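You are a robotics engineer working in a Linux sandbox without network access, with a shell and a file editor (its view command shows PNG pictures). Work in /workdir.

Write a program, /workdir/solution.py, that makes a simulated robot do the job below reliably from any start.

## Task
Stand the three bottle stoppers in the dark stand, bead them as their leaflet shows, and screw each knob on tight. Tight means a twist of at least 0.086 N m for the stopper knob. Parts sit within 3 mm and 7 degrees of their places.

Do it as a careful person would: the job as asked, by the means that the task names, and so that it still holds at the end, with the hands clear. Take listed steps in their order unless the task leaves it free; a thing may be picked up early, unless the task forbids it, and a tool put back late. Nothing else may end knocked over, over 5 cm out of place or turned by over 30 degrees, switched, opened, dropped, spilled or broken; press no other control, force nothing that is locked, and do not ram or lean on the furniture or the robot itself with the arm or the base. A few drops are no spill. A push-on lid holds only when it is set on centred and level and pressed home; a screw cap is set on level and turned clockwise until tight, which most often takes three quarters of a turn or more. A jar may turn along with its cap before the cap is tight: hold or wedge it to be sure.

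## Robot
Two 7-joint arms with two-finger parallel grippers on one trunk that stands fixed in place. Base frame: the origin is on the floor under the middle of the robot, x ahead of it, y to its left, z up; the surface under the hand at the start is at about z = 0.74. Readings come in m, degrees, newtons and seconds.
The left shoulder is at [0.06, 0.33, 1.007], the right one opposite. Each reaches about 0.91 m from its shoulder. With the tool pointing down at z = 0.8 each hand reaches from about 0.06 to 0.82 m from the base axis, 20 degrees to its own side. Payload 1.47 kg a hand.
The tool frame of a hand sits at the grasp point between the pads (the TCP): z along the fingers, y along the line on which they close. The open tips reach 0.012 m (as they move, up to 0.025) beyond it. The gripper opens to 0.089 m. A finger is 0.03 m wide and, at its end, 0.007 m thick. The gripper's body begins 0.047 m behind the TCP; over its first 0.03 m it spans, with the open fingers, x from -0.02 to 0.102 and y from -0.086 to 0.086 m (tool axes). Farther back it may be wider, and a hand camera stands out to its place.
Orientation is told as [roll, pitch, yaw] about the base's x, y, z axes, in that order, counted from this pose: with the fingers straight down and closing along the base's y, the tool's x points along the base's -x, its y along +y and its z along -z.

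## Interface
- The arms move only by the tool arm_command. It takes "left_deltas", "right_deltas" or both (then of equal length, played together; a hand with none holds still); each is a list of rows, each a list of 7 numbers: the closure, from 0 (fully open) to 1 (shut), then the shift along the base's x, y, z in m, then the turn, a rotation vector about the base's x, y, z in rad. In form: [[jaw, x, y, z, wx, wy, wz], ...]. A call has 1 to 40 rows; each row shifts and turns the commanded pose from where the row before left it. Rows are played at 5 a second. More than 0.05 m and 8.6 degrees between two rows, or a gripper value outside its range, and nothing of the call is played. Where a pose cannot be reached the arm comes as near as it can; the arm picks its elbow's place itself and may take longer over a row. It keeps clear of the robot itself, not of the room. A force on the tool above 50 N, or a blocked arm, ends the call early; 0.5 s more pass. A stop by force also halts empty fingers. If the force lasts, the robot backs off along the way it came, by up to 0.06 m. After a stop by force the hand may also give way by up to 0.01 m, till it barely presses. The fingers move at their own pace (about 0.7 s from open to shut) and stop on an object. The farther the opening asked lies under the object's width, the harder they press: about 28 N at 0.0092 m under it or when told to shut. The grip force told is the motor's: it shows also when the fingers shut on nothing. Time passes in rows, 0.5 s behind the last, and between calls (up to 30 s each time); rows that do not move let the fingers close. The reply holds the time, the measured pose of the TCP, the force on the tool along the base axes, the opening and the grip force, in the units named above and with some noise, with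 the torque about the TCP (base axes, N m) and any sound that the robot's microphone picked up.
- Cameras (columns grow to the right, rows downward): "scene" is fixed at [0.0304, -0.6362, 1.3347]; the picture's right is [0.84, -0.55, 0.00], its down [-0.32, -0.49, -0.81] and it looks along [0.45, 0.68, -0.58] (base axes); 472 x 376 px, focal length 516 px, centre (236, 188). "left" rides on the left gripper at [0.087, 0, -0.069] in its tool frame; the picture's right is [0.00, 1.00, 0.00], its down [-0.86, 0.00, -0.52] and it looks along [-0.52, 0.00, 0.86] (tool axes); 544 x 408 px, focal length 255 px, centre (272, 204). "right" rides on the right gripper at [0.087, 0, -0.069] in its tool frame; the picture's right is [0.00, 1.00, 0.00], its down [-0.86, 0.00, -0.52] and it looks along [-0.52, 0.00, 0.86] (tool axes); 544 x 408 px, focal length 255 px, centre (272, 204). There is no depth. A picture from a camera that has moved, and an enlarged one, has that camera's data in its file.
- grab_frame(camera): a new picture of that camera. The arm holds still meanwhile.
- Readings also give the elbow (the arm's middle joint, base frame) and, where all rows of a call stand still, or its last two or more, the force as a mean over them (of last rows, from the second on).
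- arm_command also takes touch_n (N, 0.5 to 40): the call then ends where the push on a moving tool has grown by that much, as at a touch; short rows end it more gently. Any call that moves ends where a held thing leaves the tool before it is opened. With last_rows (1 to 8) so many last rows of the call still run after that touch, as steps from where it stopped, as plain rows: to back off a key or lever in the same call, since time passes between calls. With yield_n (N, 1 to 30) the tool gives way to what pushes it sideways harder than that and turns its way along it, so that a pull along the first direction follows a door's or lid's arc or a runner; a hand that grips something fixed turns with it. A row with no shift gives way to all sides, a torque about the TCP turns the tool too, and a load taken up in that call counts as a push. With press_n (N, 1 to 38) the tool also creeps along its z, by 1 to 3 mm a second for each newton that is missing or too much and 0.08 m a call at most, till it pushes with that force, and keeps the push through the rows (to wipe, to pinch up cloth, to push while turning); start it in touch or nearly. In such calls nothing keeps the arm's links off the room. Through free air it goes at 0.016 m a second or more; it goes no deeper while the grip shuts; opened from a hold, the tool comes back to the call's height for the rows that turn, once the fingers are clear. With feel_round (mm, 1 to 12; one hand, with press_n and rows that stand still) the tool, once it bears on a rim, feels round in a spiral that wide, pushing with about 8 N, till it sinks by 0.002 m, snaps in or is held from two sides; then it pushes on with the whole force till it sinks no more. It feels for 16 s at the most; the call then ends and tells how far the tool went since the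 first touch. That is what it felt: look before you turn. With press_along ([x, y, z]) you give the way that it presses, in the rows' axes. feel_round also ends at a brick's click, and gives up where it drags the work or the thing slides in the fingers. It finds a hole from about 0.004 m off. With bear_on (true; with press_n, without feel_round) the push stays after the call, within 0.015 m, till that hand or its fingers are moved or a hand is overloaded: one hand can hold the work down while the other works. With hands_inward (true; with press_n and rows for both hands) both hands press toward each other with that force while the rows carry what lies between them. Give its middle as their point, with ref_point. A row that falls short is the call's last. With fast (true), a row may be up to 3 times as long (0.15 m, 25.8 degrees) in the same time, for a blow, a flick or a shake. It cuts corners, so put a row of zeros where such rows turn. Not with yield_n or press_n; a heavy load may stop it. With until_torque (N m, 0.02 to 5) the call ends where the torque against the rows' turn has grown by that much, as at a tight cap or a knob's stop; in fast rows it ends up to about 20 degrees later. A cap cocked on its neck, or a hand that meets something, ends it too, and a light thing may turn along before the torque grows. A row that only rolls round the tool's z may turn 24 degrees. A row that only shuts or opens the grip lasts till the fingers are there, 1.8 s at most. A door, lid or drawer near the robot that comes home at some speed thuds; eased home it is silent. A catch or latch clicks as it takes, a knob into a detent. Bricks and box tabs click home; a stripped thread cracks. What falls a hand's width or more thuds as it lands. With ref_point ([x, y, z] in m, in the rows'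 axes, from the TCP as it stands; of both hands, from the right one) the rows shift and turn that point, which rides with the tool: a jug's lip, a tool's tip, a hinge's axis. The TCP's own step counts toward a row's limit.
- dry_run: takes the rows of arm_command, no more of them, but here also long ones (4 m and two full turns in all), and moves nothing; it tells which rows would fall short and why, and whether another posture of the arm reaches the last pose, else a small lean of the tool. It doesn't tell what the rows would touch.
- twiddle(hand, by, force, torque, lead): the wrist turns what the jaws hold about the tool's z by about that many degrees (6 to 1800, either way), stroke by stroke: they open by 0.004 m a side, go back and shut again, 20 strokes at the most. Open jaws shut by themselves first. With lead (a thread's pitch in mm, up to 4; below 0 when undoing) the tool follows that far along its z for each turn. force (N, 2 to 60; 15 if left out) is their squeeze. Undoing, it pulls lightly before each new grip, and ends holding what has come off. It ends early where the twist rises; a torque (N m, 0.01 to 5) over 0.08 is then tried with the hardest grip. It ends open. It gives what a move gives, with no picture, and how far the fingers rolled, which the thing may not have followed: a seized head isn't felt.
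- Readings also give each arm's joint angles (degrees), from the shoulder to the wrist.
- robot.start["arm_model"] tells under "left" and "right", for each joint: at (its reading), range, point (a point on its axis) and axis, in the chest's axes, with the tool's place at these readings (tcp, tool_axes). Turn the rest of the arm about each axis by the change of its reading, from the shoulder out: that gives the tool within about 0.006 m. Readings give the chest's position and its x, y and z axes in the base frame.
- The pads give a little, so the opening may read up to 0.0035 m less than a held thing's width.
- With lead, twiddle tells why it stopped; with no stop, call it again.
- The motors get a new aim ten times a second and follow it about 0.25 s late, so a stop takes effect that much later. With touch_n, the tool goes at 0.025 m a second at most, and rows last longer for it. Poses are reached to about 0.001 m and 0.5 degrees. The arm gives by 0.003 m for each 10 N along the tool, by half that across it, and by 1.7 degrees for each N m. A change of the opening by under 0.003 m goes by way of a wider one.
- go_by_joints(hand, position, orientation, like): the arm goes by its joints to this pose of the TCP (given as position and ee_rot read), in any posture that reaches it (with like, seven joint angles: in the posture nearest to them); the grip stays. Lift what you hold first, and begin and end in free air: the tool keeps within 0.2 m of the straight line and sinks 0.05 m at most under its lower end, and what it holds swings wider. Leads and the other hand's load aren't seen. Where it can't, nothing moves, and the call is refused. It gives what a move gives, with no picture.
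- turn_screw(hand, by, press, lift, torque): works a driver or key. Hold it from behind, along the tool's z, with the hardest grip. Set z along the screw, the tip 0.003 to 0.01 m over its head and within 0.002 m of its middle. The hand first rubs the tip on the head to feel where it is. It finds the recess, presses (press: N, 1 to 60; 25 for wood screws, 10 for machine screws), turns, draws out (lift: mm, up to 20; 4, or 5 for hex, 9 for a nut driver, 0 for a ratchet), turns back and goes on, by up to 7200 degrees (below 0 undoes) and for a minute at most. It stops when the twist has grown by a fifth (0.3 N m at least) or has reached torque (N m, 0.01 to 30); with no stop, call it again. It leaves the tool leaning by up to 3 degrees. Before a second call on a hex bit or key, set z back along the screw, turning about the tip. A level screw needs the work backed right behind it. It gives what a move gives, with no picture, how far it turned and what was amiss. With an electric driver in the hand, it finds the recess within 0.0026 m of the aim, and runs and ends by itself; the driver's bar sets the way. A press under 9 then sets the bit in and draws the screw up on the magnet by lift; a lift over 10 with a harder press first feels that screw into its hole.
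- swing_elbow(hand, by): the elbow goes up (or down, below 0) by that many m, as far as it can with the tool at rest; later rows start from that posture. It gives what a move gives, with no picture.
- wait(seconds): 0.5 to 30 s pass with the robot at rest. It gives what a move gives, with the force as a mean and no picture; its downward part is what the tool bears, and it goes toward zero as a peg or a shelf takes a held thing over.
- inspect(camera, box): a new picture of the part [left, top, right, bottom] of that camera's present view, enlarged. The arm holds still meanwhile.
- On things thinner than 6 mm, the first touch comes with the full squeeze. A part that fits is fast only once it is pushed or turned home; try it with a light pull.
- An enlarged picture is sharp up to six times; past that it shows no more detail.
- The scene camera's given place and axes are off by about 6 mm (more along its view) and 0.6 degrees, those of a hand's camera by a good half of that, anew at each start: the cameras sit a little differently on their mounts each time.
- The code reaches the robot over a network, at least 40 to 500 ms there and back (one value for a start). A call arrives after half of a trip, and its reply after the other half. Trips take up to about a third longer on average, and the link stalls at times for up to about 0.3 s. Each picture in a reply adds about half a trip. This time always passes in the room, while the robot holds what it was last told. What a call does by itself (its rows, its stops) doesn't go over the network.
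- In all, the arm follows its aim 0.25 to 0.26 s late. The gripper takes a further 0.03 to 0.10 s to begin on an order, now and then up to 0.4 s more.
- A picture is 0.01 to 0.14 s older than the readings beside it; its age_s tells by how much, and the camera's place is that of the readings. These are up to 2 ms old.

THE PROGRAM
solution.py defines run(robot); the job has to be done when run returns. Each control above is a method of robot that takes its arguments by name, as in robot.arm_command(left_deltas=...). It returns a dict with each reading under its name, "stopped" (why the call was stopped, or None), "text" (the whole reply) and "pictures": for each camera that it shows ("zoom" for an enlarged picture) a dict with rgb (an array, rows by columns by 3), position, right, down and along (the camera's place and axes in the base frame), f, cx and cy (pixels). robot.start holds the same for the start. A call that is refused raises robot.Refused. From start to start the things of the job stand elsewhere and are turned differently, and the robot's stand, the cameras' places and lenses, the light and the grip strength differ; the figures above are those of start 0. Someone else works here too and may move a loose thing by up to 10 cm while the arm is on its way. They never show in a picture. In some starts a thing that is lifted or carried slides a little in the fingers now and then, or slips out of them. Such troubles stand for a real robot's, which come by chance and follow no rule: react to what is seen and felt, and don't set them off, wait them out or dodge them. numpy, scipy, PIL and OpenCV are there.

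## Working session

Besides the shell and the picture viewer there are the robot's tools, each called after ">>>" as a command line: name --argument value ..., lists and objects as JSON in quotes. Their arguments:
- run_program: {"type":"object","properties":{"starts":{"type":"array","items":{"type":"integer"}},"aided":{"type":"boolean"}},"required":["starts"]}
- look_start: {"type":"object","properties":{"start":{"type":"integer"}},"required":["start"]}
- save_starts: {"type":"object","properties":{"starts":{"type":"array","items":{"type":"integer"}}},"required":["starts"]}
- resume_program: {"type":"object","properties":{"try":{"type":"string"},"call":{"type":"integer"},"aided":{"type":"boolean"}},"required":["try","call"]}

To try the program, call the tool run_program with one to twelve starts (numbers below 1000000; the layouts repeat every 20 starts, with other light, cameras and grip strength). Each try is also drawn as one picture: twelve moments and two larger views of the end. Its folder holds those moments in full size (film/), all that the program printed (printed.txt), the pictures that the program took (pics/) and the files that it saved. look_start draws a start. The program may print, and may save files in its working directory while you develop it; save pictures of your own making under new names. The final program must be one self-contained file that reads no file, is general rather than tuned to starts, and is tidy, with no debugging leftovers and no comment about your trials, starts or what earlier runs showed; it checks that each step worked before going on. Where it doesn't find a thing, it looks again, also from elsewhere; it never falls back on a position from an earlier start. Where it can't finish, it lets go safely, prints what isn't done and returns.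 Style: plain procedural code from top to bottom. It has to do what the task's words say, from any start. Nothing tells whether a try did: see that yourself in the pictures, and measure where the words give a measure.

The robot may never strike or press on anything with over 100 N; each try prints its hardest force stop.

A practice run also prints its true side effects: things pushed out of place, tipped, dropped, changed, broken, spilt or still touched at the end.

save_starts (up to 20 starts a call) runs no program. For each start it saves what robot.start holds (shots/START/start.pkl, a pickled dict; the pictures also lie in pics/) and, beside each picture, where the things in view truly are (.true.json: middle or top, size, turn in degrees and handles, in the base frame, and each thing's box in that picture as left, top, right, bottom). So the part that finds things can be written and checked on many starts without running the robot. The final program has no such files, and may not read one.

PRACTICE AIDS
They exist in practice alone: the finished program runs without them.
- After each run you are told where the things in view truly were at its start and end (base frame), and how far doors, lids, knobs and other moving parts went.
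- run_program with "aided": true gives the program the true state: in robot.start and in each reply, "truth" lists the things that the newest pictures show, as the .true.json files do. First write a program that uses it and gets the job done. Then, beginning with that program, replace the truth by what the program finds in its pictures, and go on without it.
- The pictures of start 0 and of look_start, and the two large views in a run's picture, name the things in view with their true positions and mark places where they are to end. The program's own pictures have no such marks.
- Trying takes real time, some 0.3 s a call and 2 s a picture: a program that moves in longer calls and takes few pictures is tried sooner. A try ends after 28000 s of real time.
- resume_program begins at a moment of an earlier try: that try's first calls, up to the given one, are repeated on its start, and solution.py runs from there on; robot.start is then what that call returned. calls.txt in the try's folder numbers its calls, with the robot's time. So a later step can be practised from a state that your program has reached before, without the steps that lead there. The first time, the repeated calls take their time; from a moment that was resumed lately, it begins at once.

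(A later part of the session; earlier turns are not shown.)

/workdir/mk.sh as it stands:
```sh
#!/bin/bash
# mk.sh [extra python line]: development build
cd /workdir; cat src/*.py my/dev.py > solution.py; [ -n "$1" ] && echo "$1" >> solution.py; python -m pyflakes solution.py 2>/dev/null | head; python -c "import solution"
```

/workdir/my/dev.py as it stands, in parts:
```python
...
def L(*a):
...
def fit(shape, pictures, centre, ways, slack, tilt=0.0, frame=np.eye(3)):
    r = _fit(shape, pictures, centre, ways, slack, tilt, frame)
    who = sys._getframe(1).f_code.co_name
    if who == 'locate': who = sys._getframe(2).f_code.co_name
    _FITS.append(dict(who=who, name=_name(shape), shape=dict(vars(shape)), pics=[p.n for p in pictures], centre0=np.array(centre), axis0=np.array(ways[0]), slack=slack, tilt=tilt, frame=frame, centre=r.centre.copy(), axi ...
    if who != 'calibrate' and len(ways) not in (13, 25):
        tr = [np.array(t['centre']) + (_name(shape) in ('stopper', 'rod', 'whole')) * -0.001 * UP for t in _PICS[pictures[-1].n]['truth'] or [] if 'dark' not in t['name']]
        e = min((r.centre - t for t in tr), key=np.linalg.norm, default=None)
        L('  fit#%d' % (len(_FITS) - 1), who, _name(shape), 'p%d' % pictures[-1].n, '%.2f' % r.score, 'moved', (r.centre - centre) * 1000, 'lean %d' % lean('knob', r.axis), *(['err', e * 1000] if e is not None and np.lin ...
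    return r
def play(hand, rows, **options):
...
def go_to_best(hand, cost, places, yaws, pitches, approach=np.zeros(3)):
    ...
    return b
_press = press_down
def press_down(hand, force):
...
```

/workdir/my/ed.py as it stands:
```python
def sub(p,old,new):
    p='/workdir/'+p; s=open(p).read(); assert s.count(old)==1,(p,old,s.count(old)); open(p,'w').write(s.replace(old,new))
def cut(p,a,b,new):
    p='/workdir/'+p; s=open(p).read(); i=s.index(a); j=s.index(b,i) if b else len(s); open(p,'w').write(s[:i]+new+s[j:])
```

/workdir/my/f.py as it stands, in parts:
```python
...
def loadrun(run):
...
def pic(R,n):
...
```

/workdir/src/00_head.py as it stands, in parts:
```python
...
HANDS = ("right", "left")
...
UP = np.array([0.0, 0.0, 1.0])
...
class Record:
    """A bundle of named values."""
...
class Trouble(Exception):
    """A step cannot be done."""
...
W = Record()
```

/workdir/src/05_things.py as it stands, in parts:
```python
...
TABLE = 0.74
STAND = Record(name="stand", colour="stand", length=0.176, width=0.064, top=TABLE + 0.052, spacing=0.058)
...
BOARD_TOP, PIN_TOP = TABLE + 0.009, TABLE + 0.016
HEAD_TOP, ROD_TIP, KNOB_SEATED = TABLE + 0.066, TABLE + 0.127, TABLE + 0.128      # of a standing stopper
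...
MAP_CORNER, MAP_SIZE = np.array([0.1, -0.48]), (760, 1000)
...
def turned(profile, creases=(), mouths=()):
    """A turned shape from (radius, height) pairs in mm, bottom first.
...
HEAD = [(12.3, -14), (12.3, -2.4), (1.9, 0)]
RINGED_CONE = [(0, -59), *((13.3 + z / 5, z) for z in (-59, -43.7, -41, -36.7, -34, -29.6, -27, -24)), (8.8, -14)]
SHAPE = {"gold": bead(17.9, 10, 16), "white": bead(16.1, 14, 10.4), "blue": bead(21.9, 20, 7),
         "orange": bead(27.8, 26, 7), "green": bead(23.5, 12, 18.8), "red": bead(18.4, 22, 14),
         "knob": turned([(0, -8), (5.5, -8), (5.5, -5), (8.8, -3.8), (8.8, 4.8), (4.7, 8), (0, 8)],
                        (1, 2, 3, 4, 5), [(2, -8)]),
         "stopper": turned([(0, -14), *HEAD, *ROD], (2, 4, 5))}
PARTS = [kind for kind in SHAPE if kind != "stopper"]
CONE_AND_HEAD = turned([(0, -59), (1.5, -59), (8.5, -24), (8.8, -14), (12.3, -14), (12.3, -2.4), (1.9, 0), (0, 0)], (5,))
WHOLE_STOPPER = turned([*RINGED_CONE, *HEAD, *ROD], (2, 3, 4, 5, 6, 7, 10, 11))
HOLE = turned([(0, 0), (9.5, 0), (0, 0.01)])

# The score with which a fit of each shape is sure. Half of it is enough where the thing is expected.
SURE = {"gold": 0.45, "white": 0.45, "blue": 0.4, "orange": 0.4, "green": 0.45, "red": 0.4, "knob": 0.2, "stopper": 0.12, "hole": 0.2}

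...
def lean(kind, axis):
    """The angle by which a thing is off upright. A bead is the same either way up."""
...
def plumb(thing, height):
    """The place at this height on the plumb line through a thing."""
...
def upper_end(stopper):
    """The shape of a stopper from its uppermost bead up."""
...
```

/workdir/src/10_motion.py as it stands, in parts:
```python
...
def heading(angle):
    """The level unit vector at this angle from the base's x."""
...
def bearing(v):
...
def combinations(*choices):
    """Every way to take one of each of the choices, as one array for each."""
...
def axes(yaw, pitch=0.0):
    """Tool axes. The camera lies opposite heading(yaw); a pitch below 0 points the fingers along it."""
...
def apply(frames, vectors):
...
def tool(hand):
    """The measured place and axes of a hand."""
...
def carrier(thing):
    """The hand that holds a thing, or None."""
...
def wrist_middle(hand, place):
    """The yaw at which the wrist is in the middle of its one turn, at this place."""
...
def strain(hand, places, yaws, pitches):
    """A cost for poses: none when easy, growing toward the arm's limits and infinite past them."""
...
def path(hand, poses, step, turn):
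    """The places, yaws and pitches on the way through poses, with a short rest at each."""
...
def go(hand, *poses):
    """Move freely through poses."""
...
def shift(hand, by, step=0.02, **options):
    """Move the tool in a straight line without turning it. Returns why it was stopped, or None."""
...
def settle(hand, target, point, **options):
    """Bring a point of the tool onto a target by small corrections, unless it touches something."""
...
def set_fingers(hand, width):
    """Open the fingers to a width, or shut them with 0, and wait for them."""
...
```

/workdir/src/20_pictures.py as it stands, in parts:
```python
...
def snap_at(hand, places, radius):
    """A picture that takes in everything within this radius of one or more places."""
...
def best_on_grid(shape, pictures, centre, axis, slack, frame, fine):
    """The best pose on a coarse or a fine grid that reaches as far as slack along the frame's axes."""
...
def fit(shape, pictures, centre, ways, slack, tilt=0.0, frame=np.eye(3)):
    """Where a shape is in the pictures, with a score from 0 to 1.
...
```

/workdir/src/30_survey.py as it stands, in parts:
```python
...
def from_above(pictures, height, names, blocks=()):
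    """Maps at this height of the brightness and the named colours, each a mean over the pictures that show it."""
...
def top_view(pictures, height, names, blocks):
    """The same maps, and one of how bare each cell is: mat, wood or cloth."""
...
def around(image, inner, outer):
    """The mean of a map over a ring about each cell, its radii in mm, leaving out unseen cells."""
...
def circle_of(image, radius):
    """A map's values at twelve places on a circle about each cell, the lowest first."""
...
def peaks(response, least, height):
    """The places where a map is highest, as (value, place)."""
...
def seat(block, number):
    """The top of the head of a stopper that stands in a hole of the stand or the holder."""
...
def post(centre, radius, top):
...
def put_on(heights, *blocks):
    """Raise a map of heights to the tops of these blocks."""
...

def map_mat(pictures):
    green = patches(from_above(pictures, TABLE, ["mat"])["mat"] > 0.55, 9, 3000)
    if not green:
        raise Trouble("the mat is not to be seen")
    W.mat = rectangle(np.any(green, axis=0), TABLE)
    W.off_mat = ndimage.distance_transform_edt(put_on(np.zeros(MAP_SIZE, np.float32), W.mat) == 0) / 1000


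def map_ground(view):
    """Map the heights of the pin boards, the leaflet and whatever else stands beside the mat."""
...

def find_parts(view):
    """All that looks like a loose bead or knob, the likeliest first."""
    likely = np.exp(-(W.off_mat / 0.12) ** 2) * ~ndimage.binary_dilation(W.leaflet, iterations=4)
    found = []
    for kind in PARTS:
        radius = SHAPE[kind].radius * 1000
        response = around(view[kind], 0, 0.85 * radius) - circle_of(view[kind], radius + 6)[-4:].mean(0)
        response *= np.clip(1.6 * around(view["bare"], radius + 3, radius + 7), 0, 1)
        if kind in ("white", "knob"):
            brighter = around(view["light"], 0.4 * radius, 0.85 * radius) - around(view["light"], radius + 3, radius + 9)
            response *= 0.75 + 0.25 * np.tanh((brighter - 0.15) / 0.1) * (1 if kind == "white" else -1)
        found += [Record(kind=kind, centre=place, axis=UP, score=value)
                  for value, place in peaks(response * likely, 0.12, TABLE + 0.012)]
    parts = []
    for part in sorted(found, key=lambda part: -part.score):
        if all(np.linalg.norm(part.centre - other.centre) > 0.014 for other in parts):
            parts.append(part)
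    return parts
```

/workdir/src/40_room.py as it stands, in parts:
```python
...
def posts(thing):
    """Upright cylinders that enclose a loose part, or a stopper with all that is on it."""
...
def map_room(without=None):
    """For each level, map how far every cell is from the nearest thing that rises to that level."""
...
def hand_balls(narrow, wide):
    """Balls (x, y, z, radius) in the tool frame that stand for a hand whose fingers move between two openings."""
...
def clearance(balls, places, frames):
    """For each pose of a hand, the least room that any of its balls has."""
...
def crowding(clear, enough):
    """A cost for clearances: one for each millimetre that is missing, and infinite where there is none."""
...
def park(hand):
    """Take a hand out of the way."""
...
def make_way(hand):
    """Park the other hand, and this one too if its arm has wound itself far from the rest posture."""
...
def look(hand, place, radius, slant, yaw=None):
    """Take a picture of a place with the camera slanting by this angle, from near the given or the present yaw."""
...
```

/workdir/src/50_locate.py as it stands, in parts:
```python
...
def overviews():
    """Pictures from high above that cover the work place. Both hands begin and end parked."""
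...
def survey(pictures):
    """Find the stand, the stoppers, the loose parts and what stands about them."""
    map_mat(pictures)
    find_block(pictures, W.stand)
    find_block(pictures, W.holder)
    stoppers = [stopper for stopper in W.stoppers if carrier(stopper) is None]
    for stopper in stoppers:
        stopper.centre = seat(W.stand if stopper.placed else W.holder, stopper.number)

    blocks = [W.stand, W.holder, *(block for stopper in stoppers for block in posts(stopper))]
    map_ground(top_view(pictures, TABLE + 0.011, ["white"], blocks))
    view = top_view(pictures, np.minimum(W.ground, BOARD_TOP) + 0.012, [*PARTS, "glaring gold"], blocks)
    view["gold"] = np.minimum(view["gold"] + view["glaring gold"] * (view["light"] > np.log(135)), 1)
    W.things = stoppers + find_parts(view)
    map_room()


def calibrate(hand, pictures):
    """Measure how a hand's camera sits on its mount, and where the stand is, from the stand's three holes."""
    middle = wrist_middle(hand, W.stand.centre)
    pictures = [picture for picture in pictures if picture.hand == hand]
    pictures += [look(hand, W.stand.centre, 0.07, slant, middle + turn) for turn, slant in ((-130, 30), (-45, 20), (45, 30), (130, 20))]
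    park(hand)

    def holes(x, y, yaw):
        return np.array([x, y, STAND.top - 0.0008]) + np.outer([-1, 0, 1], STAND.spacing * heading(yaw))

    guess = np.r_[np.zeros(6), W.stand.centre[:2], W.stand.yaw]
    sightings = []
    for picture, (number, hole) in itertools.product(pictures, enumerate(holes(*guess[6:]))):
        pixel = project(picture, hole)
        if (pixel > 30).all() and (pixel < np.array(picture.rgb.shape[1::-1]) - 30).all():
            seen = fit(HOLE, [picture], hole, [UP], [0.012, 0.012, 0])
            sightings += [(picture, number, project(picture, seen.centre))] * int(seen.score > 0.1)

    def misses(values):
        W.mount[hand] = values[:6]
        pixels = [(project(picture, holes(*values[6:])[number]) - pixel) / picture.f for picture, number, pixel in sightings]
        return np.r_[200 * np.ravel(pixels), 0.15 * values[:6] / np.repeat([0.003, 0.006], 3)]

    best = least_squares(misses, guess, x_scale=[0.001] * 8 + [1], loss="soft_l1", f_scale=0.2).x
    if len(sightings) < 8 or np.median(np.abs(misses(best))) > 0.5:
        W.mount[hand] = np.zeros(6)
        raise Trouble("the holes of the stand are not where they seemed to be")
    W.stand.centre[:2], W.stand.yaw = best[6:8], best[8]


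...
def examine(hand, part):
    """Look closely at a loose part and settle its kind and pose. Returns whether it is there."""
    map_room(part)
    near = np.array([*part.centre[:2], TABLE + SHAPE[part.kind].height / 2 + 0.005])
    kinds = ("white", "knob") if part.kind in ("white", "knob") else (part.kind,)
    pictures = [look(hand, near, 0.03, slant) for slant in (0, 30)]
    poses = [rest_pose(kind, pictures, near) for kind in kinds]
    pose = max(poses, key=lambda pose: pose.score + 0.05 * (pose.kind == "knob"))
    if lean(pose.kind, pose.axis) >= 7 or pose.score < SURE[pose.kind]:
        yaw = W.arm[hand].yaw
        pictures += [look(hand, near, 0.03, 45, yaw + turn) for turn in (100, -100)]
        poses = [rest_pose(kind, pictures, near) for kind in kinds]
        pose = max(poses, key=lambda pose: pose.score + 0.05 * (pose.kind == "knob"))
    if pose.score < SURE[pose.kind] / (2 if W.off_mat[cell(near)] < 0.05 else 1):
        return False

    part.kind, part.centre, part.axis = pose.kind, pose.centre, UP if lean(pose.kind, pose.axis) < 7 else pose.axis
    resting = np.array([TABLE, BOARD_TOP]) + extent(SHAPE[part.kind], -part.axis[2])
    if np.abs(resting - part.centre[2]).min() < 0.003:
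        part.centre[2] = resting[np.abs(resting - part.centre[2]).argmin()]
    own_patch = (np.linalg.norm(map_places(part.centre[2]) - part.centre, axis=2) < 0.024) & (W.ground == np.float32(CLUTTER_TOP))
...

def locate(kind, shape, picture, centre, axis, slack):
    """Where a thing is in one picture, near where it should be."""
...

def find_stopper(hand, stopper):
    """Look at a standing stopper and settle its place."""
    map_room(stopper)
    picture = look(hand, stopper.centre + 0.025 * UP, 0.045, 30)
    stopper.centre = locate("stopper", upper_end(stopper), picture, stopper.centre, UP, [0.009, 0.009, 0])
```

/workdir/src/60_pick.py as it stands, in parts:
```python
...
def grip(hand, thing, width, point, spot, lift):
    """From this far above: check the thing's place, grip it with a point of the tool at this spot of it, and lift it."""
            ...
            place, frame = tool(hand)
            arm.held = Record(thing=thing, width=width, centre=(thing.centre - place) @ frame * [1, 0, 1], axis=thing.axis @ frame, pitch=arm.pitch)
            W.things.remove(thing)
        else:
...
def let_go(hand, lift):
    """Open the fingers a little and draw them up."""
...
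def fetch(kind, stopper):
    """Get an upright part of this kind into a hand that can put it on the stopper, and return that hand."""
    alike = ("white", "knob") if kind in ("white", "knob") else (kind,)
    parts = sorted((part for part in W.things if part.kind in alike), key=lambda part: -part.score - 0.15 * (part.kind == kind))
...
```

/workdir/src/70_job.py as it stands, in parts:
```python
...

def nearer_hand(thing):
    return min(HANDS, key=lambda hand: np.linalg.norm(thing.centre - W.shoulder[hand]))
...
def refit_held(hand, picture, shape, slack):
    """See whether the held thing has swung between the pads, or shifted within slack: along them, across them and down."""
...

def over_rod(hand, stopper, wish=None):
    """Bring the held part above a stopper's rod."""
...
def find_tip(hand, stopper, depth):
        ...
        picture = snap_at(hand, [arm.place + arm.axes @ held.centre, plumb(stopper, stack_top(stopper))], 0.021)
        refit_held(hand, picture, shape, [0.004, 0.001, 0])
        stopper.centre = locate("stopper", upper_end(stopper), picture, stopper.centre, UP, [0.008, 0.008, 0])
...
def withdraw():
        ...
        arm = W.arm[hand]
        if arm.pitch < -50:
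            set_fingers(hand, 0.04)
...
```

```bash
cd /workdir/my; cat > e1.py <<'E'
from ed import *
cut('src/05_things.py','CONE_AND_HEAD = ','HOLE = turned(','CONE_AND_HEAD = turned([*RINGED_CONE, *HEAD, (1.9, 10), (0, 10)], (2, 3, 4, 5, 6, 7, 11))\n')

cut('src/30_survey.py','def find_parts(view):',None,'''def likeliest(things, gap):
    """The things in the order of their scores, without those that are within a gap of a better one."""
    kept = []
    for thing in sorted(things, key=lambda thing: -thing.score):
        if all(np.linalg.norm((thing.centre - other.centre)[:2]) > gap for other in kept):
            kept.append(thing)
    return kept


def find_parts(pictures, floor, likely, blocks):
    """All that looks like a loose bead or knob on a floor, weighted by a map of where one is likely."""
    view = top_view(pictures, floor + 0.012, [*PARTS, "glaring gold", "stand"], blocks)
    view["gold"] = np.minimum(view["gold"] + view["glaring gold"] * (view["light"] > np.log(135)), 1)
    bare = np.maximum(view["bare"], view["stand"] * (floor > BOARD_TOP + 0.001))
    found = []
    for kind in PARTS:
        radius = SHAPE[kind].radius * 1000
        response = around(view[kind], 0, 0.85 * radius) - circle_of(view[kind], radius + 6)[-4:].mean(0)
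        response *= np.clip(1.6 * around(bare, radius + 3, radius + 7), 0, 1)
        if kind in ("white", "knob"):
            brighter = around(view["light"], 0.4 * radius, 0.85 * radius) - around(view["light"], radius + 3, radius + 9)
            response *= 0.75 + 0.25 * np.tanh((brighter - 0.15) / 0.1) * (1 if kind == "white" else -1)
        found += [Record(kind=kind, centre=place, axis=UP, score=value)
                  for value, place in peaks(response * likely, 0.12, np.min(floor) + 0.012)]
    return likeliest(found, 0.014)


def find_grey_patches(pictures, blocks):
    """All that looks like a fallen stopper, on the mat or on what stands there."""
    found = []
    for height in TABLE + np.array([0.012, 0.028, 0.044, 0.06]):
        grey = from_above(pictures, height, ["knob"], blocks)["knob"]
        response = around(grey, 0, 12) * around(grey, 12, 25) - 3 * around(grey, 40, 55) ** 2
        found += [Record(centre=place, score=value) for value, place in peaks(response * (W.off_mat == 0), 0.005, height)]
    return likeliest(found, 0.03)
''')

cut('src/50_locate.py','    blocks = [W.stand, W.holder, *(block','def calibrate(','''    rods = [block for stopper in stoppers for block in posts(stopper)]
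    blocks = [W.stand, W.holder, *rods]
    map_ground(top_view(pictures, TABLE + 0.011, ["white"], blocks))
    likely = np.exp(-(W.off_mat / 0.12) ** 2) * ~ndimage.binary_dilation(W.leaflet, iterations=4)
    W.things = stoppers + find_parts(pictures, np.minimum(W.ground, BOARD_TOP), likely, blocks)
    if W.failures:
        holes = [post(seat(block, number), 0.013, 1) for block in (W.stand, W.holder) for number in range(3)]
        W.things += find_parts(pictures, STAND.top, 0.7 * (covered(W.stand, W.holder) & ~covered(*holes)), rods)
    map_room()


''')
sub('src/30_survey.py','def map_mat(pictures):','''def covered(*blocks):
    """A mask of the cells on which these blocks stand."""
    return put_on(np.zeros(MAP_SIZE, np.float32), *blocks) > 0


def map_mat(pictures):''')
sub('src/30_survey.py','put_on(np.zeros(MAP_SIZE, np.float32), W.mat) == 0','~covered(W.mat)')
sub('src/50_locate.py','''    near = np.array([*part.centre[:2], TABLE + SHAPE[part.kind].height / 2 + 0.005])
''','''    near = plumb(part, (STAND.top if part.centre[2] > STAND.top else TABLE + 0.005) + SHAPE[part.kind].height / 2)
''')
sub('src/50_locate.py','np.array([TABLE, BOARD_TOP]) + extent','np.array([TABLE, BOARD_TOP, STAND.top]) + extent')
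cut('src/50_locate.py','def find_stopper(hand, stopper):',None,'''def find_stopper(hand, stopper):
    """Look at a stopper and settle its place."""
    map_room(stopper)
    picture = look(hand, stopper.centre + 0.025 * stopper.axis, 0.045, 30)
    stopper.centre = locate("stopper", upper_end(stopper), picture, stopper.centre, stopper.axis, [0.009, 0.009, 0])


def nearer_hand(thing):
    return min(HANDS, key=lambda hand: np.linalg.norm(thing.centre - W.shoulder[hand]))


def find_fallen_stopper(stopper):
    """Look closely at what might be a stopper that lies about, until one is found, and settle its pose."""
    rods = [block for other in W.stoppers if other is not stopper for block in posts(other)]
    about_middle = turned(1000 * CONE_AND_HEAD.profile + [0, 20], CONE_AND_HEAD.creases)
    ways = -axes(*combinations(range(0, 360, 10), (55, 77, 92)))[..., 2]
    for patch in find_grey_patches(overviews(), rods)[:3]:
        hand = nearer_hand(patch)
        make_way(hand)
        yaw = wrist_middle(hand, patch.centre)
        pictures = [look(hand, patch.centre, 0.07, slant, yaw + turn) for turn, slant in ((-110, 30), (0, 15), (110, 30))]
        seen = fit(about_middle, pictures, patch.centre, ways, 0.02, 3)
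        if seen.score > SURE["stopper"] / 2:
            stopper.centre, stopper.axis = seen.centre + 0.02 * seen.axis, seen.axis
            spine = stopper.centre + np.outer(np.linspace(-0.06, 0.06, 25), stopper.axis)
            W.things = [thing for thing in W.things if thing.kind not in GREY or cdist([thing.centre[:2]], spine[:, :2]).min() > 0.011]
            return
    raise Trouble("the stopper is nowhere to be seen")


def seek_stopper(stopper):
    """Find a stopper that may have slipped: in its hole of the stand or of the holder, or else lying about."""
    for block in (W.stand, W.holder):
        stopper.centre, stopper.placed = seat(block, stopper.number), block is W.stand
        make_way(nearer_hand(stopper))
        try:
            find_stopper(nearer_hand(stopper), stopper)
            return
        except Trouble:
            park(nearer_hand(stopper))
    find_fallen_stopper(stopper)
''')
sub('src/50_locate.py','''        stopper.centre = seat(W.stand if stopper.placed else W.holder, stopper.number)
''','''        stopper.centre, stopper.axis = seat(W.stand if stopper.placed else W.holder, stopper.number), UP
''')
sub('src/05_things.py','PARTS = [kind for kind in SHAPE if kind != "stopper"]\n','PARTS = [kind for kind in SHAPE if kind != "stopper"]\nGREY = ("white", "knob")        # only a close look tells these two apart\n')
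sub('src/30_survey.py','if kind in ("white", "knob"):','if kind in GREY:')
sub('src/50_locate.py','("white", "knob") if part.kind in ("white", "knob") else','GREY if part.kind in GREY else')
sub('src/60_pick.py','("white", "knob") if kind in ("white", "knob") else','GREY if kind in GREY else')
sub('src/60_pick.py','''            arm.held = Record(thing=thing, width=width, centre=(thing.centre - place) @ frame * [1, 0, 1], axis=thing.axis @ frame, pitch=arm.pitch)
''','''            arm.held = Record(thing=thing, width=width, point=point, pitch=arm.pitch,
                              centre=(thing.centre - place) @ frame * [1, 0, 1], axis=thing.axis @ frame)
''')

cut('src/70_job.py','def nearer_hand(thing):','def over_rod(','''def rod_grips(hand, stopper):
    """The ways in which a hand might grip a stopper by its rod and then hold it upright, as arrays, with their costs."""
    tipped = lean("stopper", stopper.axis)
    turns = (range(0, 360, 10), (0, 10, 20)) if tipped < 7 else ([bearing(stopper.axis)], tipped - np.arange(20, 61, 5))
    yaw, pitch, along, aside = combinations(*turns, (0.031, 0.041, 0.051), (0, -0.008, 0.008))
    frames, spot, point = axes(yaw, pitch), np.outer(along, stopper.axis), np.outer(aside, [1, 0, 0]) + 0.015 * UP
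    place = stopper.centre + spot - apply(frames, point)
    map_room(stopper)
    cost = crowding(clearance(hand_balls(0, 0.014), place, frames), 0.01) + strain(hand, place + 0.085 * UP, yaw, pitch)
    cost += 0.2 * np.abs(pitch - tipped) + 400 * (along - 0.031 + np.abs(aside))
    return Record(cost=cost, yaw=yaw, pitch=pitch, place=place, spot=spot, point=point)


def draw_stopper(stopper):
    """Take up a stopper by its rod, and return the hand that has it."""
    ends = (seat(W.stand, stopper.number), stopper.centre)
    hand = min(HANDS, key=lambda hand: rod_grips(hand, stopper).cost.min() + 2 * W.arm[hand].parked
               + W.failures * W.random.uniform() + 10 * cdist(ends, [W.shoulder[hand]]).max())
    make_way(hand)
    find_stopper(hand, stopper)
    ways = rod_grips(hand, stopper)
    set_fingers(hand, 0.014)
    best = go_to_best(hand, ways.cost, ways.place, ways.yaw, ways.pitch, -0.055 * UP)
    grip(hand, stopper, 0.0038, ways.point[best], ways.spot[best], 0.055)
    shift(hand, 0.025 * UP, 0.01)
    return hand


def refit_held_stopper(hand, picture):
    """See how far the held stopper has slid along its rod and swung between the pads."""
    arm, held = W.arm[hand], W.arm[hand].held
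    place, frame = tool(hand)
    pivot, slack = place + frame @ held.point, np.array([0.002, 0.001, 0.021])
    found = [best_on_grid(CONE_AND_HEAD, [picture], pivot + 0.05 * swung[:, 2], -swung[:, 2], slack, swung, 0)
             for swung in axes(arm.yaw, np.arange(-45, 46, 1.5))]
    found = [fit(CONE_AND_HEAD, [picture], pose.centre, [pose.axis], [0.001, 0.001, 0.002], [0, 2, 0], axes(arm.yaw))
             for pose in sorted(found, key=lambda pose: -pose.score)[:5]]
    seen = max(found, key=lambda pose: pose.score)
    if seen.score > SURE["stopper"] / 3:
        held.centre, held.axis = (seen.centre - place) @ frame, seen.axis @ frame


def over_hole(hand, home):
    """Hold the stopper upright above its home, however it has shifted in the fingers. Returns a picture of both."""
    held, yaws = W.arm[hand].held, np.arange(0, 360, 10)
    for _ in range(3):
        pitch, centre = np.degrees(np.arctan2(held.axis[0], -held.axis[2])), held.centre
        frames = axes(yaws, pitch)
        places = home - frames @ held.centre
        go_to_best(hand, crowding(clearance(hand_balls(0, 0.014), places, frames), 0.015), places, yaws, pitch, -0.075 * UP)
        picture = snap_at(hand, [home, home + 0.05 * UP], 0.04)
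        refit_held_stopper(hand, picture)
        if np.linalg.norm(held.centre - centre) < 0.007 and lean("stopper", tool(hand)[1] @ held.axis) < 6:
            break
    return picture


def sink_stopper(hand, block):
    """Stand the held stopper in its hole of the stand or the holder."""
    held = W.arm[hand].held
    stopper = held.thing
    home = seat(block, stopper.number)
    mouth = locate("hole", HOLE, over_hole(hand, home), home * [1, 1, 0] + (block.top - 0.0008) * UP, UP, [0.007, 0.007, 0])
    settle(hand, mouth + 0.009 * UP, held.centre - 0.059 * held.axis)
    shift(hand, -0.045 * UP, 0.005, touch_n=5) or shift(hand, -0.014 * UP, 0.0015, touch_n=4)
    place, frame = tool(hand)
    if (place + frame @ held.centre)[2] > HEAD_TOP + 0.015:
        shift(hand, 0.06 * UP, 0.01)
        raise Trouble("it does not go into the hole")
    stopper.centre, stopper.axis, stopper.placed = mouth * [1, 1, 0] + HEAD_TOP * UP, UP, block is W.stand
    W.things.append(stopper)
    let_go(hand, 0.055)


def stand_stopper(stopper):
    """Move a stopper to the stand, and see that it stands there."""
    if W.failures and not carrier(stopper):
        seek_stopper(stopper)
    if not stopper.placed:
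        hand = carrier(stopper) or draw_stopper(stopper)
        sink_stopper(hand, W.stand)
        find_stopper(hand, stopper)


def refit_held_part(hand, picture):
    """See whether the held part has shifted or swung between the pads."""
    held = W.arm[hand].held
    place, frame = tool(hand)
    seen = fit(SHAPE[held.thing.kind], [picture], place + frame @ held.centre, [frame @ held.axis],
               [0.004, 0.001, 0], [0, 2, 0], axes(W.arm[hand].yaw))
    if seen.score > SURE[held.thing.kind] / 2:
        held.centre, held.axis = (seen.centre - place) @ frame, seen.axis @ frame


''')
sub('src/70_job.py','refit_held(hand, picture, shape, [0.004, 0.001, 0])','refit_held_part(hand, picture)')
sub('src/70_job.py','if arm.pitch < -50:','if arm.pitch < -50 and not arm.held:')
E
python e1.py; cd ..; ./mk.sh; cd my; cat > n8.py <<'E'
# false-fit scores: standing stopper on empty holes; fallen stopper where none lies
from f import *
import os
hs=[]; real=[]; fs=[]
about_middle = turned(1000 * CONE_AND_HEAD.profile + [0, 20], CONE_AND_HEAD.creases)
ways = -axes(*combinations(range(0, 360, 10), (55, 77, 92)))[..., 2]
for run in sorted(glob.glob('/workdir/runs/028_*')):
    R=loadrun(os.path.basename(run))
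    cal=[n for n,p in enumerate(R['pics']) if 'calibrate' in p['who']]
    homes=[f['centre']*[1,1,0]+HEAD_TOP*UP for f in R['fits'] if f['who']=='sink_stopper']
    real+=[f['score'] for f in R['fits'] if f['who']=='find_stopper'][:6]
    if sys.argv[1]=='a':
        for n in cal[:8:2]:
            for h in homes: hs.append(fit(SHAPE['stopper'],[pic(R,n)],h,[UP],[0.009,0.009,0]).score)
    elif len(fs)<5:
        fs.append(fit(about_middle,[pic(R,n) for n in cal[:3]],homes[len(fs)%3]-[0.02*len(fs),0,0.03],ways,0.02,3).score)
print(np.sort(hs)[-12:],len(hs),np.sort(real)[:12],fs)
E
python n8.py a > o1.txt & python n8.py b > o2.txt; wait; cat o1.txt o2.txt
```

```text
[0.04 0.04 0.04 0.04 0.04 0.05 0.05 0.06 0.06 0.06 0.08 0.09] 120 [0.17 0.18 0.18 0.18 0.18 0.19 0.19 0.19 0.2  0.2  0.2  0.2 ] []
[] 0 [0.17 0.18 0.18 0.18 0.18 0.19 0.19 0.19 0.2  0.2  0.2  0.2 ] [np.float64(0.02276276813522583), np.float64(0.04671389012985155), np.float64(0.044194819424652976), np.float64(0.009671152058735854), np.float64(0.00287511323387641)]
```

```bash
cd /workdir; grep -h "find_stopper stopper" runs/02[4-9]_*/log.txt runs/03*/log.txt | awk '{print $6}' | sort -n | head -20 | tr '\n' ' '; echo; grep -h "find_stopper stopper" runs/02[4-9]_*/log.txt runs/03*/log.txt | wc -l;  grep -h "find_stopper rod" runs/02[4-9]_*/log.txt runs/03*/log.txt | awk '{print $6}' | sort -n | head -20 | tr '\n' ' '; echo; grep -h "find_tip \(rod\|stopper\)" runs/02[4-9]_*/log.txt | awk '{print $6}' | sort -n | head -20 | tr '\n' ' '; echo; grep -h "grip stopper" runs/02[4-9]_*/log.txt | awk '{print $6}' | sort -n | head -10 | tr '\n' ' '
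```

```text
-0.03 0.01 0.02 0.15 0.17 0.17 0.17 0.17 0.17 0.17 0.18 0.18 0.18 0.18 0.18 0.18 0.18 0.18 0.18 0.18 
201
0.12 0.23 0.24 0.27 0.29 0.29 0.29 0.29 0.30 0.31 0.32 0.34 0.35 0.35 0.35 0.35 0.36 0.36 0.37 0.37 
0.11 0.12 0.13 0.13 0.14 0.14 0.14 0.14 0.14 0.15 0.15 0.15 0.15 0.16 0.16 0.16 0.16 0.16 0.16 0.16 
0.15 0.16 0.17 0.17 0.17 0.17 0.17 0.18 0.18 0.18 
```

```bash
cd /workdir/my; cat > e1.py <<'E'
from ed import *
sub('src/05_things.py','"stopper": 0.12','"stopper": 0.16')
sub('src/50_locate.py','seen.score > SURE["stopper"] / 2:','seen.score > 0.4 * SURE["stopper"]:')
sub('src/70_job.py','seen.score > SURE["stopper"] / 3:','seen.score > SURE["stopper"] / 4:')
sub('my/dev.py',"if who != 'calibrate' and len(ways) not in (13, 25):","if who not in ('calibrate', 'refit_held_stopper', '<listcomp>') and len(ways) not in (13, 25):")
sub('my/dev.py',"_press = press_down",'''_refit = refit_held_stopper
def refit_held_stopper(hand, picture):
    _refit(hand, picture); h = W.arm[hand].held; place, frame = tool(hand); c = place + frame @ h.centre
    tr = min((t for t in _PICS[picture.n]['truth'] or [] if 'bottle' in t['name']), key=lambda t: np.linalg.norm(t['centre'] - c), default=None)
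    L('  held p%d' % picture.n, h.centre * 1000, 'lean %.1f' % lean('stopper', frame @ h.axis), *(['err', (c + 0.001 * UP - tr['centre']) @ frame * 1000, tr['tilt']] if tr else []))
_press = press_down''')
E
python e1.py; cat > inj1.py <<'E'
ONLY = ['finding', 'standing', 'blue', 'orange', 'green', 'red b']
_DONE = set()
def _rng(): return np.random.default_rng(int(W.now['time'] * 1000) + int(W.stand.centre[0] * 1e5))
_grip0, _sink0, _over0, _attempt2 = grip, sink_stopper, over_rod, attempt
def grip(hand, thing, width, point, spot, lift):
    if thing.kind == 'stopper' and thing.number == 0 and 'slide' not in _DONE:
        _DONE.add('slide'); rng = _rng(); arm = W.arm[hand]; slide = rng.uniform(0.01, 0.03); swing = rng.uniform(-30, 15)
        L('INJECT slide %.3f swing %d' % (slide, swing)); yaw, pitch = arm.yaw, arm.pitch
        p = arm.place + arm.axes @ point + slide * UP
        go(hand, (p - axes(yaw, pitch + swing) @ point, yaw, pitch + swing))
        _grip0(hand, thing, width, point, spot + slide * UP, lift); shift(hand, 0.02 * UP)
        arm.held.axis = UP @ axes(yaw, pitch); arm.held.centre = point - 0.031 * arm.held.axis
        return
    return _grip0(hand, thing, width, point, spot, lift)
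def sink_stopper(hand, block):
    arm = W.arm[hand]; stopper = arm.held.thing
    if stopper.number == 0 or stopper.number in _DONE: return _sink0(hand, block)
    _DONE.add(stopper.number); rng = _rng()
    way = (seat(W.stand, stopper.number) - stopper.centre) * [1, 1, 0]
    part = rng.uniform(0.15, 0.95); n = max(2, int(np.linalg.norm(way) / 0.04) + 1); k = max(1, round(part * n * 2))
    arm.held = None; arm.jaw = 0.8
    play(hand, [[1, *(way / n / 2), 0, 0, 0]] * (k - 1) + [[0.8, *(way / n / 2), 0, 0, 0]]); shift(hand, 0.05 * UP)
    raise Trouble('INJECT drop')
def over_rod(hand, stopper, wish=None):
    arm = W.arm[hand]; held = arm.held; kind = held.thing.kind
    if kind in _DONE: return _over0(hand, stopper, wish)
    _DONE.add(kind); rng = _rng()
    if kind in ('orange', 'red'):
        _over0(hand, stopper, wish); shift(hand, rng.uniform(0.003, 0.02) * heading(rng.uniform(0, 360)) + 0.005 * UP)
        set_fingers(hand, 0.04); raise Trouble('INJECT bead drop')
    block = W.stand if kind == 'green' else W.holder
    spot = block.centre + rng.choice([-0.5, 0.5]) * block.spacing * heading(block.yaw) + rng.choice([-1, 1]) * block.width * 0.28 * heading(block.yaw + 90)
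    spot[2] = block.top + SHAPE[kind].height / 2 + 0.003
    map_room(); yaws = np.arange(0, 360, 10); fr = axes(yaws, arm.pitch); pl = spot - fr @ held.centre
    go_to_best(hand, crowding(clearance(hand_balls(held.width, held.width + 0.01), pl, fr), 0.015), pl, yaws, arm.pitch, -0.03 * UP)
    shift(hand, -0.03 * UP, 0.004, touch_n=3); let_go(hand, 0.04); raise Trouble('INJECT on top')
def attempt(name, step, *a):
    r = _attempt2(name, step, *a)
    if not r: print('FAILED', name)
    return r or name.startswith(('blue', 'orange', 'green', 'red b', 'standing stopper 3'))
E
cd ..; ./mk.sh "$(cat my/inj1.py)"
```

```text
(no output)
```

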